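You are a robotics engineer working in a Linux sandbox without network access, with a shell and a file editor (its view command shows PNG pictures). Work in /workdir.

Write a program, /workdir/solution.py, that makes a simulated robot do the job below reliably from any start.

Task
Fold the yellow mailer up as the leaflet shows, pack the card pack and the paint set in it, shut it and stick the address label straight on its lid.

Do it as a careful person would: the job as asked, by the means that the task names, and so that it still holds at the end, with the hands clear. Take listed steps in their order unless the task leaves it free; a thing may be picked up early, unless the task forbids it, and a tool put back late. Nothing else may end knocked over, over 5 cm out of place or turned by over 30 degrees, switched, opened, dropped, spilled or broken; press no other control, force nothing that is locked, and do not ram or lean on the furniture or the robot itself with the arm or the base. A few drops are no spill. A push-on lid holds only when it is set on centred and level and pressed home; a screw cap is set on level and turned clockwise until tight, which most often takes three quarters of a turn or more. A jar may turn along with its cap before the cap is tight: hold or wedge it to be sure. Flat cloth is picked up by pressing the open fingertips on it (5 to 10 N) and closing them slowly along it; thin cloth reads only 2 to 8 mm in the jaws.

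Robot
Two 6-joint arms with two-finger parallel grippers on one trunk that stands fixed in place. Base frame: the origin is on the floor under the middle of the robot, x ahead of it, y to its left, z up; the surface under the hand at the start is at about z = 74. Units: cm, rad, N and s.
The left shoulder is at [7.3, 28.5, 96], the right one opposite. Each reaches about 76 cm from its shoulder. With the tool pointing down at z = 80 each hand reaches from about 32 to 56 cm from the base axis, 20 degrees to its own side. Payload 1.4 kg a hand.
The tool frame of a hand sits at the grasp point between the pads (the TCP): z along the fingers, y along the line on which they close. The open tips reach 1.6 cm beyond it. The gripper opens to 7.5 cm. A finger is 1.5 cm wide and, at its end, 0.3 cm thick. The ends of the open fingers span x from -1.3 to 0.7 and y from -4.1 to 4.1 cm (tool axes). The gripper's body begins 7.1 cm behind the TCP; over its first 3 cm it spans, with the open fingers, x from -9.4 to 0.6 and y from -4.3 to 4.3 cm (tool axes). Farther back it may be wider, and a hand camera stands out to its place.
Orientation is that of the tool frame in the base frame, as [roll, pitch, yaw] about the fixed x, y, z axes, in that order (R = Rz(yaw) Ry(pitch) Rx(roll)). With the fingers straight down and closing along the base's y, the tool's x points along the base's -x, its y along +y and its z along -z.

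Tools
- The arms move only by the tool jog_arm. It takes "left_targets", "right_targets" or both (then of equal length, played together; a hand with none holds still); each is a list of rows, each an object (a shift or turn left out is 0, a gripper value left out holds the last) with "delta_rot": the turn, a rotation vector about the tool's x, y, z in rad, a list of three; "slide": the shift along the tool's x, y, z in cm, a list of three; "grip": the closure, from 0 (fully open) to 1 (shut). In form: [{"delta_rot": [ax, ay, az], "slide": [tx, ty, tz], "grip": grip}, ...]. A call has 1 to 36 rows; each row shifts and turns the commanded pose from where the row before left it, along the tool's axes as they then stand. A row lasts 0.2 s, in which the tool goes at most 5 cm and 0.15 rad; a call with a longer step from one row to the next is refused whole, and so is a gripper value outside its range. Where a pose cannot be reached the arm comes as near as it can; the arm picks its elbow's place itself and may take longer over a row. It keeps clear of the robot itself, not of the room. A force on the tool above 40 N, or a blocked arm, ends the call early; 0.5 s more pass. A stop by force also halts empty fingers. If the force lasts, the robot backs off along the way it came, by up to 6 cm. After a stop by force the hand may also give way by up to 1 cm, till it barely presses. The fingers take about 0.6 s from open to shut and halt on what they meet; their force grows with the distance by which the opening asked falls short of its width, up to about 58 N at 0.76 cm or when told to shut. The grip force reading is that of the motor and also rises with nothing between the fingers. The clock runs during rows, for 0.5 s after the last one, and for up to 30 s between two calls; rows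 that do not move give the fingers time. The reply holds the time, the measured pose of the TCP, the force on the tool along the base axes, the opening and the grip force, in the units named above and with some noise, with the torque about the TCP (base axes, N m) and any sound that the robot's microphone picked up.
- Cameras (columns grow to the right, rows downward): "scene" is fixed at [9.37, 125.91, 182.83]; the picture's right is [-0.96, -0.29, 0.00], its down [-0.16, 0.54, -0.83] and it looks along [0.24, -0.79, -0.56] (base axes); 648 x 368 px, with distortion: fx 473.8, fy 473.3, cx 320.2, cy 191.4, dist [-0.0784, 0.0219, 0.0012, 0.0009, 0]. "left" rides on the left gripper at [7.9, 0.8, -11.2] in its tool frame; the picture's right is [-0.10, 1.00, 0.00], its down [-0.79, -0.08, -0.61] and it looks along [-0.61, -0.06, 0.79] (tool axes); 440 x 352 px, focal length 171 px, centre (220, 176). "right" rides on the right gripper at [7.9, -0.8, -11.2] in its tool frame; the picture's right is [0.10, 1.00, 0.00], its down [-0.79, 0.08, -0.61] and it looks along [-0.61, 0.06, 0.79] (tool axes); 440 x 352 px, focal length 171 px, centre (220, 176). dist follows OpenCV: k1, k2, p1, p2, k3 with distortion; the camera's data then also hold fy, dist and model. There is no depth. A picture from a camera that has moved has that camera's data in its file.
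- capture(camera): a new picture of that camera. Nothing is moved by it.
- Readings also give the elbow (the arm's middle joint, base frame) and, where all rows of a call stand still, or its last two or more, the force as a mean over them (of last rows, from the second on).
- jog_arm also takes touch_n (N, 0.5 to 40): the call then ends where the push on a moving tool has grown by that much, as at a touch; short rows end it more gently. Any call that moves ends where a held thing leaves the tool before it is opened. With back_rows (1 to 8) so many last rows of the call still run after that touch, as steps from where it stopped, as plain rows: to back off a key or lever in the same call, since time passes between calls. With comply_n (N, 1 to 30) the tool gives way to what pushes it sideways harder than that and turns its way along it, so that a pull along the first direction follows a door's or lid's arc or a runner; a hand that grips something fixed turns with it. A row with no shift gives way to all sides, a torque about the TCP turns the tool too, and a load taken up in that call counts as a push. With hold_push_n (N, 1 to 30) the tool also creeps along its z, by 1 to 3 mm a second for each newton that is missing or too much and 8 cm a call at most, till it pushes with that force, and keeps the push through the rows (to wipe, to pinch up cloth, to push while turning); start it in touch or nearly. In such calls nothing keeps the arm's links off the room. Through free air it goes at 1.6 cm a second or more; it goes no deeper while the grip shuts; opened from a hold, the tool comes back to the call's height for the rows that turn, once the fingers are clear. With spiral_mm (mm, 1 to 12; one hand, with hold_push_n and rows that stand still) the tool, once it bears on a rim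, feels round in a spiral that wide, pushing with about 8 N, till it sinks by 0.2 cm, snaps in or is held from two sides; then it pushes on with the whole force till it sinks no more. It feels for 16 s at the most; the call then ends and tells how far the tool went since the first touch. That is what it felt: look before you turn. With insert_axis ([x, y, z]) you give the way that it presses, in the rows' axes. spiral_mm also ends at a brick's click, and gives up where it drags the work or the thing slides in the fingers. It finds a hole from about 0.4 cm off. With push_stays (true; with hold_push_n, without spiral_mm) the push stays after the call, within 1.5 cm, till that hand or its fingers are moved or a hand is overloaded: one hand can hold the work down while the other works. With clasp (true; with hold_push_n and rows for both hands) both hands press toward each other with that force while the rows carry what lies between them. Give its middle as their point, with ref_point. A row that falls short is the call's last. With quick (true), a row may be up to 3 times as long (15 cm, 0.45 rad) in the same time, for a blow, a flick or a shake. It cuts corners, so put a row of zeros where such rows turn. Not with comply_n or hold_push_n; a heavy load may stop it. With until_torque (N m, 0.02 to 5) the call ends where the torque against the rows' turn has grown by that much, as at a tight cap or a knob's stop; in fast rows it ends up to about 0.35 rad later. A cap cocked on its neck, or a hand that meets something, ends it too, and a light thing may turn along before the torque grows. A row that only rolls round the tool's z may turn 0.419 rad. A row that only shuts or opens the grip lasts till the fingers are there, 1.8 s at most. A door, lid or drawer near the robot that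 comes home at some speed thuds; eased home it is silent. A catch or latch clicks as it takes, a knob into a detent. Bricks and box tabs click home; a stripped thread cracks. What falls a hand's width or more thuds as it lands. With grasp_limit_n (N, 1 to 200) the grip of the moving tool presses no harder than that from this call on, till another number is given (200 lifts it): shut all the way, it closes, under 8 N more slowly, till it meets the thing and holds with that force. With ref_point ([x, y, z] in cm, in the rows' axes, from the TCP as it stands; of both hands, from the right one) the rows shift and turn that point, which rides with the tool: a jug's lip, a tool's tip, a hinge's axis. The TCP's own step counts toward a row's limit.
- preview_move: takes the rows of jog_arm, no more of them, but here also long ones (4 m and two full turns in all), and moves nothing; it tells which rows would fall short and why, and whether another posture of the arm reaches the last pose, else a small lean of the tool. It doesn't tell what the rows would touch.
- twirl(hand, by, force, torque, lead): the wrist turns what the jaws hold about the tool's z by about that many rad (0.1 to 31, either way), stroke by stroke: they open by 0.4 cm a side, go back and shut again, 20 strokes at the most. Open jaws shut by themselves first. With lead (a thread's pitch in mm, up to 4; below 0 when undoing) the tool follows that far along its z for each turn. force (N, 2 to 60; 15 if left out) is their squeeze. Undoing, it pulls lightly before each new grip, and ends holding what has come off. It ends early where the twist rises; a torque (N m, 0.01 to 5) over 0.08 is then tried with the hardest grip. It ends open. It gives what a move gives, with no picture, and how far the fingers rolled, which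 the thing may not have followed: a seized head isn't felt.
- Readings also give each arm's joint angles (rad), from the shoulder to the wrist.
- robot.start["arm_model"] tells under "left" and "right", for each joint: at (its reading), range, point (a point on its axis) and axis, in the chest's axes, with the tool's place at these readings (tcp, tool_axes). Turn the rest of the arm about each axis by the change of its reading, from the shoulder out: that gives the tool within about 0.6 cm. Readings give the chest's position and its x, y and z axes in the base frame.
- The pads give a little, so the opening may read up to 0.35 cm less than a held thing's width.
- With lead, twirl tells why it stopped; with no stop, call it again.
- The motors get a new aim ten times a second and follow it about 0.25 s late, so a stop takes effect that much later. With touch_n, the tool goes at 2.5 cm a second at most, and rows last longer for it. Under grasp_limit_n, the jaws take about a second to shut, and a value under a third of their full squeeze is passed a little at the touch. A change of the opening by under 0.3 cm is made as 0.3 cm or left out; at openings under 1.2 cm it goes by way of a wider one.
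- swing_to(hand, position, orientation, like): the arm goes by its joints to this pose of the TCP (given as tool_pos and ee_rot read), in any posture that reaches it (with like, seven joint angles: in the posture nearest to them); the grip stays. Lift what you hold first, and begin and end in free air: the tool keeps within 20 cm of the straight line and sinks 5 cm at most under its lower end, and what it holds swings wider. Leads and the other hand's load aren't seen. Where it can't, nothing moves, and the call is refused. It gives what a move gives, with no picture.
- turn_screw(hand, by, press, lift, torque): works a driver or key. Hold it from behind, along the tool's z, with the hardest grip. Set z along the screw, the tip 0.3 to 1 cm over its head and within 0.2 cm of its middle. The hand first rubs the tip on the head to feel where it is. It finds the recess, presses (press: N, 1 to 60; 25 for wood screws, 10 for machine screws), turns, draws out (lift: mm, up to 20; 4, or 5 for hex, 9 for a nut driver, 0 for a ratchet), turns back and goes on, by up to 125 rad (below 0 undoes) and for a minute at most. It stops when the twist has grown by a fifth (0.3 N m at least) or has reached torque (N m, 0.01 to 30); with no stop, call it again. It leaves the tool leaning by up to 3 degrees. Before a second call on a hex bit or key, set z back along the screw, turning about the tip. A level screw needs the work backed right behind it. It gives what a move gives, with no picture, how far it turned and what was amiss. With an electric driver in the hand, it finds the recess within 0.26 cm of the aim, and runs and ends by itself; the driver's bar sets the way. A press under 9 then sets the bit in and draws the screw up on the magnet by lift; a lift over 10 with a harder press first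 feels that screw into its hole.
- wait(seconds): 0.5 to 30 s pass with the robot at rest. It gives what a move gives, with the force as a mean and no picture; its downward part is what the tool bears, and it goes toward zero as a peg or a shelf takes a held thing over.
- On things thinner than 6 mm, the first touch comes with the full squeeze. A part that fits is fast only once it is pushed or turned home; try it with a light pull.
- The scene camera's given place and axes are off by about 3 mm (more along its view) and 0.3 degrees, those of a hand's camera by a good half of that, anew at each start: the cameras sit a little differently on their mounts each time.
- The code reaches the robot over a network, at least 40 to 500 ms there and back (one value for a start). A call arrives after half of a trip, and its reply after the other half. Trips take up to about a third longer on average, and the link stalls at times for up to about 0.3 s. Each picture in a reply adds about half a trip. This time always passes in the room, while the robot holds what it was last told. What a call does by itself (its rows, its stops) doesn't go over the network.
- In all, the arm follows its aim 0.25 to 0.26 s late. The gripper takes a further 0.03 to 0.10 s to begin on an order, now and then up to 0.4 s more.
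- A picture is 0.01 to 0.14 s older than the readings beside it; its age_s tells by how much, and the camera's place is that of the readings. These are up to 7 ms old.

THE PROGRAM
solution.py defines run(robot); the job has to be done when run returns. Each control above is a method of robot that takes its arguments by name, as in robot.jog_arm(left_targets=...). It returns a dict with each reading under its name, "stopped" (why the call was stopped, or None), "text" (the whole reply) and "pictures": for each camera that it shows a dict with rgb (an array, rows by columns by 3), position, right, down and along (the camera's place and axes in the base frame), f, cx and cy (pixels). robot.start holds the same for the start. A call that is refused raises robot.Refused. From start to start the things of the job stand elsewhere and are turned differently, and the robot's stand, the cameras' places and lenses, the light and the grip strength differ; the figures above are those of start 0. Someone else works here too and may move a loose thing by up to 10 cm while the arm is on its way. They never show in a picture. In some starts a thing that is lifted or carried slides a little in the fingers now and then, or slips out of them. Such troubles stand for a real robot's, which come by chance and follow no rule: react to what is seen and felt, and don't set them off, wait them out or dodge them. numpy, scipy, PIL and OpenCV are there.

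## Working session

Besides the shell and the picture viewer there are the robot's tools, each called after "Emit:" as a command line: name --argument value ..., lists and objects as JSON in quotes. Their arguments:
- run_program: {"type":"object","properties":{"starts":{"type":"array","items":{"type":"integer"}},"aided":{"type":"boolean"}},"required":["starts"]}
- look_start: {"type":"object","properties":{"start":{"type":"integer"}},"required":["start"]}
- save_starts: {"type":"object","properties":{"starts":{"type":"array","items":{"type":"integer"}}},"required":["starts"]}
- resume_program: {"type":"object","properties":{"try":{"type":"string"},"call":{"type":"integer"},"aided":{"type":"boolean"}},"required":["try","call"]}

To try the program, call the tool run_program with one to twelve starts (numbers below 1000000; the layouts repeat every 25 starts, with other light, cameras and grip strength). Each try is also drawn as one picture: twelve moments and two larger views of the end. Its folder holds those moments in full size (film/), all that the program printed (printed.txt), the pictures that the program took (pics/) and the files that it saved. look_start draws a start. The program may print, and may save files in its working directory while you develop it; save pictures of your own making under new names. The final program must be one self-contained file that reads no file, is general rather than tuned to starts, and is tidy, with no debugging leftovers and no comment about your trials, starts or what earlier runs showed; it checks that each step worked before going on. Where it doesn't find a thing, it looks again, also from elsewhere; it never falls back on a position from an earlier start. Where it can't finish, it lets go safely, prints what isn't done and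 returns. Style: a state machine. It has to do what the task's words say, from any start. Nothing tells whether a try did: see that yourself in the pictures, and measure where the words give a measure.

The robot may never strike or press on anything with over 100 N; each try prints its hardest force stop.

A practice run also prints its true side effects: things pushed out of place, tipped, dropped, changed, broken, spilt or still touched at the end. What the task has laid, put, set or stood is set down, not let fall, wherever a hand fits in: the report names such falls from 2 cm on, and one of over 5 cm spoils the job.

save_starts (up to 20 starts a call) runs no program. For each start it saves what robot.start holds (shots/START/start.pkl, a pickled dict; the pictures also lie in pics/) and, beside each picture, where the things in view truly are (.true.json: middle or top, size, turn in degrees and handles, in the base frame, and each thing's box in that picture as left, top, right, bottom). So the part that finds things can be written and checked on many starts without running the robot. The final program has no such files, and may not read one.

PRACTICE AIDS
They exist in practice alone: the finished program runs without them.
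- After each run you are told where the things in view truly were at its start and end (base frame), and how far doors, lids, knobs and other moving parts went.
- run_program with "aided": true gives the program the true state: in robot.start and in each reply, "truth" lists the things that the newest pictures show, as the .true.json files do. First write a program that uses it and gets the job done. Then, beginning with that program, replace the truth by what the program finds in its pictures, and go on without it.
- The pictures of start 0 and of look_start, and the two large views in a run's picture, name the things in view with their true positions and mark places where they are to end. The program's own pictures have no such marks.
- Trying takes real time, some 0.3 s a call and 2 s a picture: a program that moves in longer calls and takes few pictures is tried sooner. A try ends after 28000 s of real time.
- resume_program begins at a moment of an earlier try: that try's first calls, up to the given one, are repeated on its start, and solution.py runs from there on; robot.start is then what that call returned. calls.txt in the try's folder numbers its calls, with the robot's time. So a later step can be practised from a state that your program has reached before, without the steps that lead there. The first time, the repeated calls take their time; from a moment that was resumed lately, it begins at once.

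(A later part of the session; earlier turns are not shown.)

```bash
cd /workdir; cat src/c_spot.py src/c_watch.py
```

```text
# ---------------------------------------------------------------- finding the goods and the label

SIZES = {'card pack': vec(9, 5.6, 1.8), 'paint set': vec(8.8, 5, 1.8), 'label': vec(7, 9, 0)}
GRID = np.stack(np.meshgrid(np.arange(14.0, 90), np.arange(-62.0, 63), 0, indexing='ij'), -1)[:, :, 0]


def solid(size):
    """Corners of a box that stands on the origin."""
    return np.array(list(product((-0.5, 0.5), (-0.5, 0.5), (0, 1)))) * size


def likeness(view, name, mailer):
    """How much each pixel has the colour of a thing: white, teal, or more orange than the mailer."""
    hue, saturation, value = cv2.split(cv2.cvtColor(view.rgb / 255, cv2.COLOR_RGB2HSV))
    if name == 'label':
        return ramp(saturation, 0.24, 0.14) * ramp(value * (1 - saturation) / float(np.quantile(value, 0.98)), 0.52, 0.64)
    if name == 'paint set':
        return ramp(saturation, 0.3, 0.42) * ramp(np.abs(hue - 190), 19, 13) * ramp(value, 0.08, 0.14)
    on_mailer = cv2.dilate(view.cover(apply(mailer.frames, CORNERS)), np.ones((7, 7))) > 0
    yellow = np.quantile(np.r_[hue[on_mailer & (view.card > 0.5)], 44], 0.35)
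    top = np.where(on_mailer, yellow - 3, 50).astype(np.float32)
    return ramp(saturation, 0.42, 0.52) * ramp(hue, 12, 20) * ramp(top - hue, 0, 3) * ramp(value, 0.1, 0.2)


def without_holes(layer):
    outlines = cv2.findContours((layer > 0.5).astype(np.uint8), cv2.RETR_EXTERNAL, cv2.CHAIN_APPROX_SIMPLE)[0]
    filled = cv2.drawContours(np.zeros(layer.shape, np.uint8), outlines, -1, 1, cv2.FILLED)
    return np.maximum(layer, cv2.erode(cv2.morphologyEx(filled, cv2.MORPH_CLOSE, np.ones((5, 5))), np.ones((3, 3))))


def from_above(view, layer, z):
    """A layer of a picture, laid out on a level grid of centimetres."""
    return view.at(layer, view.project(GRID + z * Z))


def outline_step(view, layer, corners, offsets):
    """How much higher a layer is just inside a convex shape's outline than outside, and the outline's length."""
    hull = cv2.convexHull(view.project(corners).astype(np.float32))[:, 0]
    along = np.roll(hull, -1, 0) - hull
    lengths = np.linalg.norm(along, axis=1) + 1e-6
    points = hull + np.multiply.outer(np.arange(0.5, 12) / 12, along)
    across = np.multiply.outer(offsets, along[:, ::-1] * (1, -1) / lengths[:, None])[:, None]
    pixels = np.stack([points - across, points + across])
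    inside, beyond = view.at(layer, pixels)
    shown = np.all((pixels > 0) & (pixels < np.subtract(layer.shape[::-1], 1)), (0, -1))
    return np.mean((inside - beyond) * shown, (0, 1)) @ lengths, lengths.sum()


def spot(views, name, mailer, z, area):
    """A thing that lies at a height within an area of the grid: how much of its outline shows, and its pose."""
    size, layers = SIZES[name], [without_holes(likeness(view, name, mailer)) for view in views]

    def overlap(x):
        return sum(view.total(layer, [apply(flat_pose(*x, z), solid(size))]) for view, layer in zip(views, layers))

    def steps(x, offsets):
        corners = apply(flat_pose(*x, z), solid(size))
        return np.array([outline_step(view, layer, corners, offsets) for view, layer in zip(views, layers)]).T

    def sharpness(x):
        return steps(x, (0.7, 1.5, 3, 5))[0].sum()

    top = sum(from_above(view, layer, z + size[2]) for view, layer in zip(views, layers))
    peaks = (cv2.GaussianBlur(top, (0, 0), 2) - cv2.GaussianBlur(top, (0, 0), 5)) * area
    peaks *= peaks == cv2.dilate(peaks, np.ones((7, 7)))
    found = [(0, None)]
    for xy in GRID.reshape(-1, 3)[np.argsort(-peaks, None)[:min(3, np.sum(peaks > 0.1))], :2]:
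        starts = [climb(overlap, (*xy, yaw), (1, 1, 10), 2)[0] for yaw in (0, 60, 120)]
        x = climb(sharpness, max(starts, key=sharpness), (0.5, 0.5, 4), 4)[0]
        step, length = steps(x, (1, 2.5))
        found.append((np.max(step / (length + 20)), flat_pose(*x, z)))
    return max(found, key=lambda pair: pair[0])


def free_table(views):
    """Where the table's mat begins in front of the robot, and how far back its middle is bare."""
    mat = np.max([from_above(view, view.rgb[..., 1] / (view.rgb[..., 0] + 2) * view.clear, TABLE) for view in views], 0) > 1.09
    bare = mat | (np.max([from_above(view, view.card, TABLE) for view in views], 0) > 0.5)
    xs, ys = GRID[:, 0, 0], np.abs(GRID[0, :, 1])
    blocked = (bare[:, ys < 13].mean(1) < 0.8) & (xs > 58) | (xs == xs[-1])
    return xs[np.argmax(mat[:, ys < 32].mean(1) > 0.25)], xs[np.argmax(blocked)] - 1


# ---------------------------------------------------------------- keeping the map

Shot = namedtuple('Shot', 'hand q picture')
GOODS = ('card pack', 'paint set')
BOARD, FEEDER, LID_TOP = vec(13, 21, 1.1), vec(12, 14.4, 7.5), 6.3
WORK_AREA = (GRID[..., 0] > 18) & (GRID[..., 0] < 68)


class Looker(Arms):
    """Calibrates the arms and keeps track of the mailer, the goods and the label."""

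    def __init__(self, robot):
        super().__init__(robot)
        self.things = {}          # poses of the goods and the label while they lie about
        self.aboard = {}          # their poses in the mailer's frame once they are in it or on it
        self.carried = {}         # for a hand: what it carries, the tool's pose in that thing's frame, and where from
        self.locked = set()       # flaps that the tabs hold
        self.seen = self.mailer
        self.unsure = np.zeros(len(NAMES))
        self.views, self.board, self.table_edge = [], None, 0

    def shoot(self, hand):
        picture = self.robot.capture(camera=hand.name)['pictures'][hand.name]
        return Shot(hand, inverse(hand.side, camera_of(picture) @ inv(hand.mount))[0], picture)

    @staticmethod
    def view(shot):
        hand = shot.hand
        load = hand.load if hand.target.push.any() else 0
        return View(shot.picture, camera_pose(hand.side, shot.q, hand.errors, hand.mount, load))

    def scene_view(self):
        picture = self.robot.capture(camera='scene')['pictures']['scene']
        return View(picture, camera_of(picture), (0.01, 1.0))

    def viewpoints(self, hand, points, height, xs, ys):
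        """Free tool poses over a stretch of the table, and the share of some points that the camera sees from each."""
        draw = self.random.uniform
        poses = np.array([tip_at(aim(vec(draw(-0.1, 1), draw(-0.9, 0.4) * hand.side, -1), turn(Z, draw(-100, 100)) @ -X),
                                 (draw(*xs), draw(*sorted(ys)), TABLE + height + draw(0, 4))) for _ in range(500)])
        poses = poses[hand.room(poses) > 2]
        expect(len(poses), 'nowhere to look from')
        poses = poses[self.clearance(hand, poses, 0, self.mailer.frames, partner=self.other(hand).balls()) > 3.5]
        expect(len(poses), 'nowhere to look from')
        right, down, ahead = np.moveaxis(apply(np.linalg.inv(poses @ hand.mount), points), -1, 0)
        framed = (np.abs(right) < 1.15 * ahead) & (np.abs(down) < 0.9 * ahead)
        return poses, np.mean(framed & ((down < 0) | (np.abs(right) > 0.7 * ahead)), 1)

    # -- calibrating on the flat mailer

    def tour(self, hand, count, height, shots):
        """Add pictures of the mailer from postures unlike those of the pictures so far."""
        corners = apply(self.mailer.frames, CORNERS).reshape(-1, 3)
        poses, shares = self.viewpoints(hand, corners, height, (30, 52), (-6 * hand.side, 20 * hand.side))
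        poses, weights = poses[shares >= min(0.5, np.median(shares))], vec(1.5, 1.5, 1.5, 1, 1, 0.7)
        for _ in range(count):
            used = [shot.q * weights for shot in shots if shot.hand is hand]
            self.travel(hand, poses[cdist(inverse(hand.side, poses)[0] * weights, used).min(1).argmax()], 0)
            shots.append(self.shoot(hand))
        self.park(hand)

    def fit_arms(self, shots, passes):
        """Calibrate both arms. Gives the share of the pictures that agree with the result."""
        for rough in passes:
            sightings = [sighting(shot.hand.side, shot.q, shot.hand.mount, self.view(shot), self.mailer, rough) for shot in shots]
            sightings = [s for s in sightings if s]
            expect(len(sightings) > 0.6 * len(shots), 'the mailer does not lie where it did')
            place, errors, misfits = fit_errors(sightings, self.mailer.place, {side: hand.errors for side, hand in self.hands.items()})
            self.mailer = self.seen = Mailer(place)
            for side, hand in self.hands.items():
                hand.errors = errors[side]
                hand.target = hand.target._replace(pose=true_pose(side, hand.wanted_q, hand.errors))
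        self.views = [self.view(shot) for shot in shots]
        return np.sum(misfits < 3) / len(shots)

    # -- the mailer

    def spreads(self):
        """How far each flap may be from where it is expected."""
        usual = [0.1 if kind(name) in ('base', 'rim') else 1 if name in self.locked or frame[2, 2] > 0.997 else 6
                 for name, frame in zip(NAMES, self.mailer.frames)]
        change = np.array([abs(self.mailer.angles[name] - self.seen.angles[name]) for name in NAMES])
        free = [name not in self.locked and kind(name) not in ('base', 'rim') for name in NAMES]
        return np.maximum(usual, free * np.minimum(self.unsure + (change > 5) * (5 + change / 3), 35))

    def look(self):
        """Update the mailer from both hands' cameras."""
        self.views = [self.view(self.shoot(hand)) for hand in self.hands.values()]
        poses = [*self.things.items(), *((name, self.mailer.place @ M) for name, M in self.aboard.items()),
                 *((name, hand.pose @ inv(grip)) for hand, (name, grip, _) in self.carried.items())]
        shapes = [apply(M, solid(SIZES[name] + vec(0.8, 0.8, 0.3))) for name, M in poses if name in self.aboard or name != 'label']
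        for view in self.views:
            view.ignore(np.reshape(shapes, (-1, 8, 3)))
        spreads = self.spreads()
        best = track(self.views, self.mailer, spreads)
        if best.fit < 0.25:
            spots = self.mailer.place[:2, 3] + list(product((-7, 0, 7), repeat=2))
            moved = search(self.views, self.mailer, spots, yaw_of(self.mailer.place) + vec(-30, -15, 0, 15, 30))
            again = track(self.views, moved, spreads)
            best = again if again.fit > best.fit + 0.05 else best
        expect(best.fit > 0.1, 'the mailer does not look as it should')
        self.mailer = self.seen = best.mailer
        self.unsure = np.where(best.told | (spreads <= 6), 0, 0.8 * spreads)

    # -- the goods and the label

    def level(self, name, point):
        """Height of what a thing would lie on at a point."""
        if np.all(np.abs(apply(inv(self.mailer.place), point)[:2]) < (9.3, 5.9)):
            return TABLE + (LID_TOP if name == 'label' else CARD)
        if name == 'label':
            return TABLE + FEEDER[2]
        return TABLE + BOARD[2] * (self.board is None or np.all(np.abs(apply(inv(self.board), point)[:2]) < BOARD[:2] / 2))

    def notice(self, name, expected=None):
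        """A thing's pose in the last pictures, and whether that is certain. Half a view confirms an expected pose."""
        z = self.level(name, vec(0, 0, 0)) if expected is None else expected[2, 3]
        for _ in range(2):
            share, M = spot(self.views, name, self.mailer, z, WORK_AREA)
            if M is None or abs(self.level(name, M[:3, 3]) - z) < 0.1:
                break
            z = self.level(name, M[:3, 3])
        if share < 0.25:
            return None, False
        if abs(wrap(yaw_of(M) - (-90 if expected is None else yaw_of(expected)))) > 90:
            M = M @ pose(turn(Z, 180))
        return M, share > 0.62 or share > 0.4 and expected is not None and np.all(np.less(distance(M, expected), (1.5, 0.15)))

    def seek(self, name, expected=None):
        """Find a thing, from other viewpoints if need be."""
        for attempt in range(7):
            M, certain = self.notice(name, expected)
            if certain:
                return M
            guess = M if M is not None and attempt % 3 < 2 else expected if attempt == 0 else None
            if guess is None:
                guess = flat_pose(self.random.uniform(28, 52), self.random.uniform(-45, 45), 0)
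            x, y = guess[:2, 3]
            hand = self.hands[1 if y > 0 else -1]
            self.park(self.other(hand))
            poses, shares = self.viewpoints(hand, apply(guess, solid(vec(14, 14, 0))), 13, (min(x, 48) - 6, x + 12), (y - 12, y + 12))
            self.travel(hand, poses[np.argmax(shares + 0.3 * -poses[:, 2, 2])], 0)
            self.views = self.views[-1:] + [self.view(self.shoot(hand))]
        raise Trouble('the %s is not to be seen' % name)

    def note(self, name, M):
        """Put a thing on the map."""
        self.things[name] = M
        if name == 'label':
            self.obstacles['feeder'] = block(M @ pose(None, (0, 2.6, -FEEDER[2])), FEEDER)
        else:
            self.obstacles[name] = block(M, SIZES[name])

    def survey(self):
        """Map the table's free stretch, the feeder, the goods and the board that they lie on."""
        views, self.board = self.views, None
        for name in SIZES:
            self.views = views
            self.note(name, self.seek(name, self.things.get(name)))
        first, second = (self.things[name][:3, 3] for name in GOODS)
        x, y, _ = second - first
        self.board = flat_pose(*(first + second)[:2] / 2, np.degrees(np.arctan2(-x, y)))
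        self.table_edge, far = free_table(views)
        self.obstacles.update(board=block(self.board, BOARD), leaflet=block(flat_pose(far + 11, 0, 0), (22, 200, 30)))
        self.obstacles.pop('unseen', None)
```

```bash
cd /workdir; sed -n 1,240p src/d_fold.py
```

```text
# ---------------------------------------------------------------- working flaps

# A way to do something: the hand, its (pose, opening, mailer) at key moments, its settings, its cost.
Way = namedtuple('Way', 'hand keys settings cost')
WIDTH = {name: ((outline - crease[:2]) @ away[:2]).max() for name, (_, crease, away, outline) in PANELS.items()}
INSET, ROOT, GAPE, FLIPPED = 1.0, 1.5, 4.6, 21
ALONG = {'front': (-4.5, 4.5, -7, 7), 'back ear': (0, 1, -1), 'inner': (0, 2, -2)}    # where to take hold of a flap
HEEL = vec(0.6, 0, -7.2)
LENGTH = {name: np.ptp(outline @ away[1::-1]) for name, (_, _, away, outline) in PANELS.items()}
YIELD = 0.0135    # N m that bend one centimetre of a crease for good


def back_off(M, by):
    return M @ pose(None, (0, 0, -by))


def span(begin, end, step):
    return np.linspace(begin, end, int(abs(end - begin) / step) + 2)


def unfold(mailer, story):
    """The states that a list of changes (flap angles, or 'place') leads through."""
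    for change in story:
        mailer = mailer.but(change)
        yield mailer


def between(a, b, t):
    return Mailer(blend(a.place, b.place, t), {name: a.angles[name] * (1 - t) + b.angles[name] * t for name in NAMES})


def milestones(mailer, story):
    """The states of a story from its start on, with one more between every two."""
    states = [mailer, *unfold(mailer, story)]
    return states + [between(a, b, 0.5) for a, b in zip(states, states[1:])]


def outward(flap):
    """The direction off a flap's outer face, but level where that would lead down."""
    return unit(np.maximum(-flap[:3, 2], (-1, -1, 0)))


def grasp(name, stance, depth):
    """Tool pose in a flap's frame with so much of the flap between the fingers."""
    along, slant, facing = stance
    R = turn(X, -90) @ turn(Y, slant) @ aim(-Z, facing * X)
    return tip_at(R, (along, max(WIDTH[name] - depth, ROOT) + 0.6 * abs(sind(slant)), 0))


class Folder(Looker):
    """The ways of getting hold of a flap and bending it."""

    last_plan = rests = None

    def planned(self, plan, *arguments):
        """A way from a planning method, which is kept in case the mailer has to be moved for it."""
        self.last_plan = partial(plan, *arguments), self.mailer
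        return plan(*arguments)

    def choose(self, ways, touching, what, partner=None):
        """The way with the most room for its cost; room beyond 2 cm counts for little.

        The other arm counts as an obstacle if it has to stay where it is."""
        def score(room, cost):
            return np.minimum(np.minimum(room, 1.6 + 0.2 * room), 2.8) - cost

        best, best_score = None, -np.inf
        for hand in dict.fromkeys(way.hand for way in ways):
            mine = [way for way in ways if way.hand is hand]
            other = self.other(hand).balls() if partner is None and self.other(hand).busy else partner
            poses = np.array([[key[0] for key in way.keys] for way in mine])
            costs, rooms = np.array([way.cost for way in mine]), hand.room(poses).min(1)
            order = np.argsort(-score(rooms, costs), kind='stable')
            for i in range(0, len(order), 12):
                some = [k for k in order[i:i + 12] if rooms[k] > 0 and score(rooms[k], costs[k]) > best_score]
                if not some:
                    continue
                keys = [key for k in some for key in mine[k].keys]
                gaps = self.clearance(hand, poses[some].reshape(-1, 4, 4), np.array([key[1] for key in keys]),
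                                      np.array([key[2].frames for key in keys]), touching, other)
                for k, room in zip(some, np.minimum(rooms[some], gaps.reshape(len(some), -1).min(1))):
                    if room > 0 and score(room, costs[k]) > best_score:
                        best, best_score = mine[k], score(room, costs[k])
        if best is None:
            raise NoRoom('no room to ' + what)
        return best._replace(cost=2.8 - best_score)

    def arrive(self, way, opening):
        """Bring a hand to the first pose of a way and look at the mailer from there."""
        other = self.other(way.hand)
        if not other.busy:
            self.park(other)
        self.travel(way.hand, way.keys[0][0], opening)
        before = self.mailer.place
        self.look()
        shift, angle = distance(before, self.mailer.place)
        expect(shift < 2 and angle < 0.12, 'the mailer has moved')

    # -- raising a flap from the table

    def astride(self, name, stance, inset, lean, opening):
        """Jaws astride a crease, one fingertip on the card `inset` inside it, leaning inward about that tip."""
        along, slant, facing = stance
        frame = self.mailer.flap(name, 0)
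        R = frame[:3, :3] @ turn(X, lean) @ turn(Y, slant) @ aim(-Z, facing * X)
        return tip_at(R, apply(frame, (along, -inset, CARD / 2 + 0.4 * abs(sind(slant)))), facing * opening / 2)

    def pinning(self, name, stance, inset, lean, opening, force=16):
        return pressing(self.astride(name, stance, inset, lean, opening), opening, -force * Z, stance[2] * opening / 2)

    def plan_flip(self, name):
        ways = []
        for lean in (48, 42, 36, 30):
            raised = self.mailer.but({name: lean})
            for stance in product(ALONG[kind(name)], (0, 12, -12, 25, -25), (1, -1)):
                at = partial(self.astride, name, stance, INSET, opening=OPEN)
                keys = [(shifted(at(0), 5 * Z), OPEN, self.mailer), (at(0), OPEN, self.mailer), (at(lean), OPEN, raised)]
                ways += [Way(hand, keys, (stance, lean), abs(stance[1]) / 40 + (48 - lean) / 12) for hand in self.hands.values()]
        return self.choose(ways, ['table', name], 'flip a flap')

    def flip(self, name, way):
        """Pin the card with one finger, catch the flap's edge with the other and tip the hand over."""
        hand, (stance, lean) = way.hand, way.settings
        rest = self.mailer.angles[name]
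        inset = INSET if rest > 8 else min(INSET, (OPEN - WIDTH[name]) / 2 + 0.1)
        at = partial(self.pinning, name, stance, inset)
        reach = WIDTH[name] * cosd(rest) + inset
        asked = reach - 2.4
        self.move(hand, Target(shifted(at(-3, OPEN).pose, 0.7 * Z), OPEN))
        self.settle(hand)
        self.move(hand, at(-3, OPEN, force=0), at(-3, OPEN), speed=0.7)
        self.play({hand: [at(-3, reach)._replace(opening=asked)]}, grasp_limit_n=13)
        self.clench(hand)
        caught = hand.opening
        self.play({hand: [at(a, max(caught - a / 35, asked))._replace(opening=asked) for a in span(0, lean, 3.5)]})
        hand.target = hand.target._replace(opening=hand.opening)
        self.move(hand, at(lean - 12, OPEN, force=4), Target(shifted(at(5, OPEN).pose, 5 * Z)), spin=0.14)
        self.mailer = self.mailer.but({name: max(rest + 8, FLIPPED)})

    def clench(self, hand):
        """Wait until closing jaws stand still."""
        for _ in range(4):
            before = hand.opening
            self.wait(0.5)
            if abs(hand.opening - before) < 0.06:
                return

    # -- pinching a flap that stands off the table

    def around(self, name, stance, depth, angle):
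        """Half-open jaws, set for a flap at `angle`, round its edge as it stands.

        Gives the pose clear of the edge, the pose with the outer finger on it, and how deep it is in the jaws."""
        flap = self.mailer.flap(name, angle)
        edge = apply(self.mailer.flap(name), (0, WIDTH[name], -CARD / 2))
        depth = min(depth, (edge[2] - TABLE - 0.35 - 0.6 * abs(sind(stance[1]))) / max(flap[2, 1], 0.1))
        M = shifted(flap @ grasp(name, stance, depth), edge - apply(flap, (0, WIDTH[name], -GAPE / 2)))
        gap = GAPE / 2 - min((angle - self.mailer.angles[name]) / 30, 1.1)
        return shifted(M, gap * outward(flap)), M, depth

    def plan_pinch(self, name, hands, alongs, stories, depth=2.4, slants=(0, 12, -12, 25, -25)):
        """A stance in which to pinch a flap, and then to lead it through one of the stories."""
        ways = []
        for bend in (0, 18, 35, 47, 57):
            angle = self.mailer.angles[name] + bend
            plots = [milestones(self.mailer.but({name: angle}), story) for story in stories]
            for stance in product(alongs, slants, (1, -1)):
                M, _, deep = self.around(name, stance, depth, angle)
                hold = grasp(name, stance, deep)
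                for rank, states in enumerate(plots):
                    keys = [(back_off(M, deep + 3.5), GAPE, self.mailer), (M, GAPE, self.mailer)]
                    keys += [(state.flap(name) @ hold, CARD, state) for state in states]
                    cost = abs(stance[1]) / 60 + (bend / 50) ** 2 + 0.4 * rank
                    ways += [Way(hand, keys, (stance, depth, angle, stories[rank]), cost) for hand in hands]
        return self.choose(ways, ['table', name], 'pinch a flap')

    def pinch(self, name, way):
        hand, (stance, depth, angle, _) = way.hand, way.settings
        self.arrive(way, GAPE)
        clear, M, depth = self.around(name, stance, depth, angle)
        self.move(hand, back_off(clear, depth + 2), clear)
        self.settle(hand, 0.2)
        flap, bend = self.mailer.flap(name, angle), max(angle - self.mailer.angles[name], 0)
        near = depth * np.tan(np.radians(bend)) + 0.6
        closed = shifted(M, (near - GAPE) / 2 * flap[:3, 2])
        self.move(hand, M, Target(closed, near), speed=0.6)
        self.move(hand, Target(shifted(closed, bend / 80 * outward(flap)), 0), grasp_limit_n=12)
        self.rests = dict(self.mailer.angles)
        self.mailer = self.mailer.but({name: angle})
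        self.grip(hand, name, grasp(name, stance, depth))

    # -- leading a pinched flap

    def grip(self, hand, name, hold):
        M = self.mailer.flap(name) @ hold
        self.move(hand, Target(M, 0), speed=0.7, grasp_limit_n=45)
        self.clench(hand)
        expect(0.12 < hand.opening < 0.8, 'the flap is not between the fingers')
        hand.busy = name, hold

    def bending(self, mailer, name, point, press):
        """Force and moment at a point of a flap that keep its creases bent.

        With `press`, the flap also has to hold the mailer down with that force."""
        screws, moments = [], []
        while name != 'base':
            angle, frame = mailer.angles[name], mailer.flap(name)
            give = 7 + 0.42 * abs(angle)
            self.rests[name] = np.clip(self.rests[name], angle - give, angle + give)
            if name[0] != 'rim':
                screws.append(np.r_[np.cross(frame[:3, 0], point - frame[:3, 3]) / 100, frame[:3, 0]])
                moments.append(YIELD * LENGTH[name] * (angle - self.rests[name]) / give)
            name = PANELS[name][0]
        down = vec(0, 0, -press, 0, 0, 0)
        scale = vec(0.3, 0.3, 0, 0.04, 0.04, 0.04) if press else np.repeat((1, 0.04), 3)
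        return down + scale * np.linalg.lstsq(np.array(screws) * scale, moments - np.array(screws) @ down, rcond=0.05)[0]

    def lead(self, hand, story, press=0):
        """Take the pinched flap through a story."""
        name, hold = hand.busy
        targets = []
        for state in unfold(self.mailer, story):
            shift, angle = distance(self.mailer.flap(name) @ hold, state.flap(name) @ hold)
            for t in span(0, 1, 1 / (max(angle / 0.07, shift / 1.2) + 0.1))[1:]:
                now = between(self.mailer, state, t)
                M = now.flap(name) @ hold
                targets.append(Target(M, 0, self.bending(now, name, M[:3, 3], press)))
            self.mailer = state
        self.move(hand, *targets)

    def relax(self, hand, names, press=0):
        """Ease the creases back to where they will rest."""
        self.lead(hand, [{name: self.rests[name] for name in names}], press)

    def let_go(self, hand):
        M, hand.busy = hand.target.pose, None
        self.move(hand, Target(M, 0), Target(M, 3), Target(M, 3), back_off(M, 7))
```

```bash
cd /workdir; sed -n 241,470p src/d_fold.py
```

```text
    # -- dragging the mailer

    def crowding(self, places, margin):
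        """How badly the mailer would lack a margin from what stands round it, at each of some places."""
        allowance = {'table': 99, 'trunk': 6, 'leaflet': margin - 0.7, 'feeder': -0.2 * margin}
        room = np.min([outside(obstacle, GRID + (TABLE + 0.5) * Z) + allowance.get(name, 0)
                       for name, obstacle in self.obstacles.items()], 0)
        frames, marks = inv(self.mailer.place) @ self.mailer.frames, np.flatnonzero(ON_CREASE < 0)[::4]
        outline = np.r_[apply(frames[OWNER[marks]], MARK[marks, None])[:, 0], np.unique(apply(frames, CORNERS).reshape(-1, 3), axis=0)]
        cells = np.moveaxis(apply(places, outline)[..., :2] - GRID[0, 0, :2], -1, 0)
        lack = np.maximum(margin - map_coordinates(room, cells, order=1, mode='nearest', prefilter=False), 0) ** 2
        sides = [lack[..., outline[:, 0] * side > 0].max(-1) for side in (1, -1)]
        return sum(sides) + 3 * np.maximum(self.table_edge + 5.5 - places[..., 0, 3], 0) ** 2

    def work_places(self):
        """Places for the mailer that differ from one another, the most promising first."""
        options = np.array(list(product(np.arange(34, 47), np.arange(-14, 15), np.arange(-120, -59, 5))), float)
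        places = flat_pose(*options.T)
        costs = np.sum(((options - (39.5, 0, -90)) / (1.5, 5, 9)) ** 2, 1) + 0.4 * self.crowding(places, 3.5) + 9 * self.crowding(places, 0.5)
        for _ in range(16):
            best = costs.argmin()
            yield places[best]
            costs[np.all(np.abs(options - options[best]) < (1.5, 2.5, 7), 1)] = np.inf

    def slide_path(self, goal):
        """Places through which the mailer can slide to a goal."""
        origin, steps = vec(*goal[:2, 3], yaw_of(goal)) - (14, 24, 180), vec(2, 2, 10)
        cells = np.moveaxis(np.indices((17, 25, 37)), 0, -1)
        places = flat_pose(*np.moveaxis(origin + steps * cells, -1, 0))
        tolls = np.array([self.crowding(layer, 1.5) for layer in places])
        moves = np.linalg.norm(np.moveaxis(np.indices((3, 3, 3)) - 1, 0, -1), axis=-1)
        to_go = np.where(np.all(cells == (7, 12, 18), -1), 0, 1e6)
        for _ in range(45):
            to_go = np.minimum(to_go, grey_erosion(to_go, structure=-moves, mode='nearest') + tolls)
        here = vec(*self.mailer.place[:2, 3], origin[2] + (yaw_of(self.mailer.place) - origin[2]) % 360)
        cell, path = np.clip(np.round((here - origin) / steps), 0, cells[-1, -1, -1]).astype(int), []
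        while to_go[tuple(cell)] > 0:
            costs = np.pad(to_go, 1, constant_values=1e7)[tuple(slice(i, i + 3) for i in cell)] + moves + 1e7 * (moves == 0)
            cell = cell + np.unravel_index(costs.argmin(), moves.shape) - 1
            path.append(places[tuple(cell)])
        return path[::-2][::-1] or [goal]

    def plan_drag(self, name, path):
        """A pinch on a flap that takes the mailer along as much of a path as it can."""
        counts = sorted({int(np.ceil(len(path) * share)) for share in (1, 0.7, 0.45, 0.2)}, reverse=True)
        way = self.plan_pinch(name, self.hands.values(), ALONG[kind(name)][:2], [[{'place': M} for M in path[:n]] for n in counts])
        return way._replace(cost=way.cost + 2 * (1 - len(way.settings[-1]) / len(path)))

    def imagine(self, mailer, plan, *arguments):
        """The way that a planning method would give with the mailer in another state, or None."""
        real, self.mailer = self.mailer, mailer
        try:
            return plan(*arguments)
        except NoRoom:
            return None
        finally:
            self.mailer = real

    # -- holding the mailer down

    def plan_hold(self, hand, beside):
        """Shut fingers on the base or the goods, out of the way in which the other hand will work."""
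        partner = arm_balls(-hand.side, np.array([key[0] for key in beside.keys]), np.array([key[1] for key in beside.keys]))
        ways, states = [], [self.mailer] + [key[2] for key in beside.keys[::-2]]
        floor = product([3.2], (-1, -2.8), [CARD + 1.8]) if self.aboard else product((3, 5.5), (-1, 2.2), [CARD])
        for (x, y, z), ahead, inward, roll in product(floor, (0, 0.3, 0.6), (0.3, 0.6, 0.9), range(-90, 91, 30)):
            R = aim(vec(ahead, -inward * hand.side, -1), turn(Z, roll) @ -X)
            M = tip_at(R, apply(self.mailer.place, (-x * hand.side, y, z + 0.1)))
            ways.append(Way(hand, [(shifted(M, 6 * Z), 0.5, self.mailer)] + [(M, 0.5, state) for state in states],
                            inv(self.mailer.place) @ M, np.hypot(ahead, inward - 0.6) + 0.1 * x))
        return self.choose(ways, ['table'], 'hold the mailer down', partner=partner)

    def steadied(self, hand, plan, force=20):
        """A way from `plan`, with the other hand holding the mailer down clear of it."""
        holder = self.other(hand)
        if holder.busy:
            with suppress(Trouble):
                way = plan()
                if way.cost < 2.4:
                    return way
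            self.lift_off(holder)
        hold = self.planned(lambda: self.plan_hold(holder, plan()))
        self.arrive(hold, 0.5)
        M = self.mailer.place @ hold.settings
        self.move(holder, shifted(M, 0.7 * Z), M, pressing(M, 0.5, -force * Z), speed=1.5)
        holder.busy = True
        return self.planned(plan)

    def lift_off(self, hand):
        M, hand.busy = hand.target.pose, None
        self.move(hand, M, shifted(M, 7 * Z))

    # -- sweeping a flap round with shut fingers

    def behind(self, mailer, name, R, spot):
        """Shut fingers that just touch the outer face of a flap, their tips near a spot of it."""
        flap, index = mailer.flap(name), NAMES.index(name)
        away = outward(flap)
        upright = abs(flap[2, 0]) < 0.5
        radius = spot[1] - 0.06 * max(90 - mailer.angles[name], 0) * upright
        M, shifts = tip_at(R, apply(flap, (spot[0], radius, 0))), np.arange(0, 8, 0.05)
        balls = apply(M, HAND_BALLS[:FINGERS, :3]) + shifts[:, None, None] * away
        gaps = panel_gaps(mailer.frames, balls.reshape(-1, 3))[index].reshape(-1, FINGERS) - RADII[:FINGERS]
        return shifted(M, shifts[gaps.min(1) < 0].max(initial=0) * away)

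    def swept(self, name, angle):
        """The mailer with a flap pushed to an angle; a wall gives a little when its ear is pushed."""
        parent = PANELS[name][0]
        give = np.clip((angle - 90) / 60, 0, 1) * {'base': 0, 'lid': 12 + self.mailer.angles['lid']}.get(parent, 8)
        return self.mailer.but({name: angle, parent: self.mailer.angles[parent] - give})

    def plan_sweep(self, name, hand, angle, spot):
        states = [self.swept(name, a) for a in np.linspace(self.mailer.angles[name] - 14, angle, 5)]
        ways = []
        for ahead, inward, roll in product((0, 0.2, 0.4, 0.6), (0, 0.2, 0.4, 0.6), range(-90, 91, 30)):
            R = aim(vec(ahead, -inward * hand.side, -1), turn(Z, roll) @ -X)
            keys = [(self.behind(state, name, R, spot), 0, state) for state in states]
            ways.append(Way(hand, [(shifted(keys[0][0], 5 * Z), 0, self.mailer)] + keys, (R, spot, angle),
                            np.hypot(ahead, inward - 0.2) + 0.6 * abs(R[1, 0])))
        return self.choose(ways, [name, 'table'], 'sweep a flap round')

    def sweep(self, name, way):
        hand, (R, spot, angle) = way.hand, way.settings
        self.arrive(way, 0)
        begin = self.mailer.angles[name]
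        rest = max(0.58 * angle, begin)

        def at(a, rest):
            state = self.swept(name, a)
            force = YIELD * LENGTH[name] * np.clip((a - rest) / (7 + 0.42 * a), 0, 1) / spot[1] * 100
            return pressing(self.behind(state, name, R, spot), 0, force * state.flap(name)[:3, 2])

        start = at(begin - 14, begin)
        self.move(hand, shifted(start.pose, 4 * Z), start, *(at(a, begin) for a in span(begin, angle, 12)))
        self.wait(1)
        self.move(hand, *(at(a, rest) for a in span(angle, rest - 12, 18)[1:]), shifted(at(rest - 12, rest).pose, 6 * Z))
        self.mailer = self.mailer.but({name: rest})

    # -- rolling a side wall over

    def cup(self, side, outer, bent, lean, slack, slant, y):
        """Jaws round a side wall: one fingertip on the inner wall, the other `slack` cm outside the outer wall."""
        rim = np.clip((bent - 135) * 1.3, 0, 90)
        mailer = self.mailer.but({('outer', side): outer, ('rim', side): rim, ('inner', side): bent - rim})
        R = mailer.flap(('outer', side), 0)[:3, :3] @ turn(X, -lean) @ turn(Y, slant * side) @ aim(-Z, side * X)
        touch = apply(mailer.flap(('inner', side)), (-y * side, 3.5, -CARD / 2))
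        corner, across = mailer.flap(('rim', side))[:3, 3], side * R[:, 1]
        normal = -mailer.flap(('outer', side))[:3, 2]
        opening = max(across @ (touch - corner), normal @ (corner - touch) / -(normal @ across)) + CARD / 2 + slack
        opening = np.clip(opening, 0.6, OPEN)
        return tip_at(R, touch, side * opening / 2), opening, mailer

    def cup_path(self, side, stance, step):
        (slant, lean), outer = stance, self.mailer.angles['outer', side]
        bent = self.mailer.angles['rim', side] + self.mailer.angles['inner', side]
        stages = np.array([(outer, bent - 22, lean, 1.5, slant, 0.5), (outer + 10, 88, lean, 0.6, slant, 0.5),
                           (74, 96, lean, 0, slant, 0.5), (89, 100, min(lean, 42), 0, slant, 0.5),
                           (89, 130, 24, 0, max(slant, 40), 1), (89, 150, 8, 0, max(slant, 44), 1.5)])
        keys = [self.cup(side, *(a * (1 - t) + b * t)) for a, b in zip(stages, stages[1:]) for t in np.arange(0, 1, step)]
        return [(back_off(keys[0][0], 5), keys[0][1], self.mailer)] + keys + [self.cup(side, *stages[-1])]

    def over_wall(self, side, opening, y=3.4, z=1.8):
        """Jaws deep over a rolled wall, the outer finger on it; at the usual depth the hand's heel is on the rim."""
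        R = self.mailer.flap(('outer', side), 0)[:3, :3] @ turn(Y, 48 * side) @ aim(-Z, side * X)
        return tip_at(R, apply(self.mailer.place, (side * (9.45 - opening / 2), y, z)))

    def plan_roll(self, hand, side):
        ways = []
        for stance in product((20, 28, 35, 42), (50, 42, 35)):
            keys = self.cup_path(side, stance, 1)
            keys.append((self.over_wall(side, 2.5, z=3.5), 2.5, keys[-1][2]))
            ways.append(Way(hand, keys, stance, abs(stance[0] - 35) / 50 + (50 - stance[1]) / 15))
        touching = ['table'] + [(part, side) for part in ('outer', 'rim', 'inner', 'front ear', 'back ear')]
        return self.choose(ways, touching, 'roll a side wall')

    def follow(self, hand, keys):
        """Take the fingertips along a path against the card's spring, pushing harder where they lag."""
        self.move(hand, *(Target(*key[:2]) for key in keys[:2]), grasp_limit_n=200)
        self.settle(hand, 0.2)
        force = np.zeros(3)
        for i in range(2, len(keys), 2):
            self.move(hand, *(pressing(M, opening, force) for M, opening, _ in keys[i:i + 2]), loose=True)
            force = np.clip(force + 2 * (apply(hand.target.pose, TIP * Z) - hand.tip()), (-3, -3, -7), (3, 3, 2))

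    def roll(self, side, way):
        """Stand the outer wall up, fold the inner wall down over the ears and squeeze it till the rim gives."""
        hand = way.hand
        self.arrive(way, way.keys[0][1])
        self.follow(hand, self.cup_path(side, way.settings, 0.25))
        hand.busy = True
        for _ in range(8):
            self.move(hand, *[pressing(self.over_wall(side, 1, 1.5, 3.6), 0, -5 * Z)] * 4, loose=True)
            if hand.opening < 1.05:
                return
        raise Trouble('the side wall does not close')

    def seat(self, hand, side):
        """Bend the rim with the heel of the hand, squeeze the tabs over their slots and press them in."""
        M = shifted(self.over_wall(side, 1), 0.3 * side * self.mailer.place[:3, 0])

        def heel(opening, force):
            return Target(M, opening, np.r_[-force * Z, np.cross(M[:3, :3] @ HEEL / 100, -force * Z)])

        def press(most):
            for _ in range(8):
                if -hand.target.push[2] < most - 2:
                    self.play({hand: [heel(hand.target.opening, min(8 - hand.target.push[2], most))]})

        clicks = self.clicks
        self.move(hand, Target(hand.pose, hand.opening), Target(hand.pose, 1.7), loose=True)
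        self.move(hand, Target(shifted(M, 1.4 * Z), 3.4), heel(3.4, 2), speed=0.6, loose=True)
        for most in (24, 26, 30, 30):
            self.jaws(hand, 3.4)
            press(most)
            self.wait(0.5)
            self.move(hand, heel(3.4, 1), loose=True)
            for opening in (1.02, 0, 1.6):
                self.jaws(hand, opening)
                press(most)
                self.wait(0.5)
            self.move(hand, heel(1.6, 0), loose=True)
            if self.clicks > clicks:
                return
        raise Trouble('the tabs do not click')
```

```bash
cd /workdir; cat src/e_pack.py src/f_label.py
```

```text
# ---------------------------------------------------------------- packing and shutting

BERTHS = {'card pack': 3.0, 'paint set': -3.5}


class Packer(Folder):
    """Lays the goods in the box and shuts its lid."""

    def berth(self, name):
        return self.mailer.place @ pose(turn(Z, 90), (BERTHS[name], 0.3, CARD))

    def plan_pack(self, name):
        """A grip across an item, slanted so that the hand also fits in front of the upright lid."""
        ways, width = [], SIZES[name][1]
        for hand, slant, end in product(self.hands.values(), (34, 29, 39), (0, 180)):
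            hold = tip_at(aim(vec(sind(slant), 0, -cosd(slant)), -X), (0.3, 0, 0.25 + 0.7 * sind(slant)))
            grip = pose(turn(Z, end)) @ hold
            here, there = self.things[name] @ grip, self.berth(name) @ hold
            keys = [(shifted(here, 7 * Z), OPEN), (here, OPEN), (shifted(there, 9 * Z), width), (there, width)]
            ways.append(Way(hand, [key + (self.mailer,) for key in keys], (grip, hold), abs(slant - 34) / 20))
        return self.choose(ways, ['table', 'board', *GOODS], 'take the ' + name)

    def approach(self, name, way):
        """Bring a hand to a thing and find that thing again from there."""
        self.arrive(way, way.keys[0][1])
        M, certain = self.notice(name, self.things[name])
        expect(certain and distance(M, self.things[name])[0] < 2, 'the %s is not where it was' % name)
        self.note(name, M)

    def take_up(self, name, hand, grip, balls):
        """Note that a hand carries a thing; `balls` cover it in its own frame."""
        self.carried[hand] = name, grip, self.things.pop(name) @ grip
        self.obstacles.pop(name, None)
        hand.cargo = np.c_[apply(inv(grip), balls), np.full(len(balls), 2)]

    def hand_over(self, hand):
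        hand.cargo = np.zeros((0, 4))
        del self.carried[hand]

    def pick(self, name, way):
        hand, (grip, _), width = way.hand, way.settings, SIZES[name][1]
        self.approach(name, way)
        M = self.things[name] @ grip
        self.move(hand, shifted(M, 2.5 * Z))
        self.settle(hand)
        self.move(hand, M, speed=0.8)
        self.jaws(hand, 0, grasp_limit_n=30)
        self.clench(hand)
        expect(abs(hand.opening - width) < 0.6, 'the %s is not between the fingers' % name)
        self.take_up(name, hand, grip, list(product((-3, 0, 3), (-width / 4, width / 4), [0.9])))
        self.move(hand, shifted(M, 3.5 * Z))

    def set_down(self, hand, M):
        self.move(hand, shifted(M, 2.5 * Z), pressing(M, 0, -4 * Z), speed=1.2)
        width = hand.opening
        self.hand_over(hand)
        self.jaws(hand, width + 0.9)
        self.move(hand, Target(M, width + 0.9), back_off(M, 2.5), shifted(back_off(M, 7), 4 * Z))

    def stow(self, name, hand, hold):
        """Set the item in the jaws down in its berth; `hold` is the tool's pose in the item's frame."""
        ahead = self.mailer.place[:3, 1]
        self.travel(hand, shifted(self.berth(name) @ hold, 9 * Z - 4 * ahead))
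        self.look()
        M = self.berth(name) @ hold
        above = shifted(M, 8 * Z - 0.7 * ahead)
        (self.move if distance(above, hand.pose)[0] < 5 else self.travel)(hand, above)
        self.settle(hand)
        self.set_down(hand, M)

    def plan_tuck(self):
        return self.plan_pinch('tuck', list(self.hands.values()), (0, 2.5, -2.5),
                               [[{'lid': -6, 'tuck': angle}] for angle in (94, 86, 78)], slants=(0, 15, -15))

    def crease_tuck(self, way):
        """Lead the tuck flap forward, then open the jaws and take it on with the upper fingertip."""
        hand = way.hand
        self.pinch('tuck', way)
        self.lead(hand, way.settings[-1], press=5)
        M, flap, begin = hand.target.pose, self.mailer.flap('tuck'), self.mailer.angles['tuck']
        spot, upper = apply(inv(flap) @ M, TIP * Z) - CARD / 2 * Z, -np.sign(M[:3, 1] @ flap[:3, 2])
        hand.busy = None

        def at(angle, share, force):
            state = self.mailer.but({'tuck': angle})
            touch = apply(state.flap('tuck'), spot)
            R = turn(self.mailer.place[:3, 0], -25 * share) @ M[:3, :3]
            opening = 1 + 2.6 * share
            push = force * unit(apply(state.flap('lid'), (spot[0], 0, 0)) - touch)
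            return pressing(tip_at(R, touch, upper * opening / 2), opening, push, upper * opening / 2)

        self.move(hand, *(at(begin + (125 - begin) * t, t, 7) for t in np.linspace(0, 1, 9)), loose=True)
        self.move(hand, at(95, 1, 4), at(65, 1, 0), at(50, 1, 0), back_off(at(50, 1, 0).pose, 5), loose=True)
        self.mailer = self.mailer.but({'lid': 0, 'tuck': 62})

    def corner(self, facing, lid, tuck, pitch, slack):
        """Jaws round the lid's edge: one fingertip on the tuck flap, the other `slack` cm off the lid."""
        mailer = self.mailer.but({'lid': lid, 'tuck': tuck})
        R = mailer.place[:3, :3] @ turn(X, pitch) @ aim(-Z, facing * X)
        touch, crease = apply(mailer.flap('tuck'), (0, 3.8, -CARD / 2)), mailer.flap('tuck')[:3, 3]
        across, normal = -facing * R[:, 1], -mailer.flap('lid')[:3, 2]
        opening = max(across @ (crease - touch), normal @ (crease - touch) / (normal @ across)) + CARD / 2 + slack
        return tip_at(R, touch, facing * opening / 2), opening, mailer

    def shut_path(self, stance, step):
        (facing, pitch), lid, tuck = stance, self.mailer.angles['lid'], self.mailer.angles['tuck']
        stages = np.array([(lid, tuck - 15, pitch, 2.2), (lid + 2, max(tuck, 90), pitch, 1.8),
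                           (max(lid + 2, 10), 122, pitch - 6, 1.2), (max(lid + 2, 26), 150, pitch - 10, 0.2),
                           (50, 150, 32, 0), (72, 146, 50, 0)])
        keys = [self.corner(facing, *(a * (1 - t) + b * t)) for a, b in zip(stages, stages[1:]) for t in np.arange(0, 1, step)]
        return [(back_off(keys[0][0], 3), keys[0][1], self.mailer)] + keys + [self.corner(facing, *stages[-1])]

    def plan_shut(self):
        ways = [Way(hand, self.shut_path(stance, 1), stance, stance[1] / 20)
                for hand in self.hands.values() for stance in product((1, -1), (15, 22, 29, 36))]
        return self.choose(ways, ['lid', 'tuck', 'front'], 'shut the lid')

    def shut(self, way):
        """Bring the lid down with the tuck flap held in, let the flap spring out in the box and press the lid home."""
        hand, facing = way.hand, way.settings[0]
        self.arrive(way, way.keys[0][1])
        keys = self.shut_path(way.settings, 0.25)
        self.follow(hand, keys)
        M, opening, state = keys[-1]
        spot = apply(inv(state.flap('lid')) @ M, (0, -facing * opening / 2, TIP))

        def on_lid(lid, force):
            R = self.mailer.place[:3, :3] @ aim(-Z, facing * X)
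            touch = apply(self.mailer.flap('lid', lid), spot)
            return pressing(tip_at(R, touch, -facing * 3), 6, -force * Z, -facing * 3)

        self.move(hand, on_lid(72, 3), speed=0.5, spin=0.06, loose=True)
        for lid, force in ((80, 5), (90, 8), (90, 15)):
            self.move(hand, on_lid(lid, force), speed=0.7)
        self.wait(1)
        self.move(hand, on_lid(90, 0), shifted(on_lid(90, 0).pose, 8 * Z))
        self.mailer = self.mailer.but({'lid': 90, 'tuck': 90})


# ---------------------------------------------------------------- the label

STRIP = SIZES['label'][1] / 3


def sloping(deg):
    return vec(0, cosd(deg), -sind(deg))


class Labeller(Packer):
    """Peels the label off its feeder and sticks it on the lid."""

    def label_spot(self):
        return self.mailer.place @ pose(None, (0, 0, LID_TOP))

    def on_label(self, stance, laid):
        """Tool pose in the frame of a label that is held by its near end and `laid` (0 to 1) from its far end on."""
        pitch, slant, facing = stance
        hang = pitch + 7
        bend = 1.5 * STRIP * Y - STRIP * (sloping(hang * (1 - laid) ** 2) + sloping(hang * (1 - laid ** 2)))
        R = aim(sloping(pitch), facing * X) @ turn(Y, slant)
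        return tip_at(R, bend - (1.8 * cosd(pitch) + 0.5 * abs(sind(slant))) * sloping(pitch) + 0.3 * R[:, 0])

    def plan_peel(self):
        """A pinch on the label's free end, as flat as the arm can make it both at the feeder and at the box."""
        ways = []
        for hand, stance in product(self.hands.values(), product((38, 46, 54, 62), (0, 20, -20, 35, -35), (1, -1))):
            here, spot = self.things['label'] @ self.on_label(stance, 1), self.label_spot()
            keys = [(back_off(here, 5), 6.5), (here, 6.5), (shifted(here, 9 * Z), 0),
                    (shifted(spot @ self.on_label(stance, 0), 3 * Z), 0), (spot @ self.on_label(stance, 1), 2.5)]
            ways.append(Way(hand, [key + (self.mailer,) for key in keys], stance, stance[0] / 40 + abs(stance[1]) / 40))
        return self.choose(ways, ['feeder', 'lid', 'tuck', 'front'], 'take the label')

    def peel(self, way):
        hand, stance = way.hand, way.settings
        self.approach('label', way)
        label = self.things['label']
        M = label @ self.on_label(stance, 1)
        self.move(hand, back_off(M, 2))
        self.settle(hand)
        self.move(hand, M, speed=0.7)
        self.jaws(hand, 0, grasp_limit_n=30)
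        self.clench(hand)
        self.move(hand, *(label @ self.on_label(stance, t) for t in (0.8, 0.6, 0.3, 0)), speed=0.6)
        self.move(hand, shifted(hand.target.pose, 4 * Z))
        self.take_up('label', hand, self.on_label(stance, 0), [(-2, 3.4, 1), (2, 3.4, 1)])

    def lay(self, way):
        """Touch the label's far end on the lid, roll the rest down and draw the lower finger out from under it."""
        hand, stance = way.hand, way.settings
        self.travel(hand, shifted(self.label_spot() @ self.on_label(stance, 0), 3 * Z))
        self.look()
        path = [self.label_spot() @ self.on_label(stance, t) for t in np.linspace(0, 1, 5)]
        self.move(hand, shifted(path[0], Z))
        self.settle(hand)
        self.move(hand, *path, speed=0.4)
        self.hand_over(hand)
        M = shifted(path[-1], 0.3 * Z)
        self.move(hand, Target(M, 2.2), speed=0.5, loose=True)
        self.move(hand, shifted(M, -2 * self.mailer.place[:3, 1]), shifted(M, 4 * Z - 4 * self.mailer.place[:3, 1]), speed=0.6)

    def plan_rub(self):
        ways = []
        for hand, ahead, inward, facing in product(self.hands.values(), (0, 0.2), (0, 0.2, 0.4), (1, -1)):
            R = aim(vec(0, ahead, -1), -Y) if facing > 0 else aim(vec(inward * hand.side, ahead, -1), hand.side * X)
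            keys = [(self.label_spot() @ tip_at(R, (0, y, z)), 4.4, self.mailer) for y, z in ((3, 4), (3, 0), (-3, 0))]
            ways.append(Way(hand, keys, R, ahead + inward + (facing < 0)))
        return self.choose(ways, ['lid', 'tuck', 'front', 'back'], 'press the label on')

    def rub(self, way):
        """Press the label on all over with the fingertips."""
        hand = way.hand
        self.arrive(way, 4.4)
        for opening, y in product((0.8, 4.4), (3.4, 1.1, -1.1, -3.4)):
            M = self.label_spot() @ tip_at(way.settings, (0, y, 0))
            self.move(hand, Target(shifted(M, 1.2 * Z), opening), M, *[pressing(M, opening, -10 * Z)] * 3, M,
                      shifted(M, 1.2 * Z), speed=1.2)
        self.move(hand, shifted(M, 7 * Z))
```

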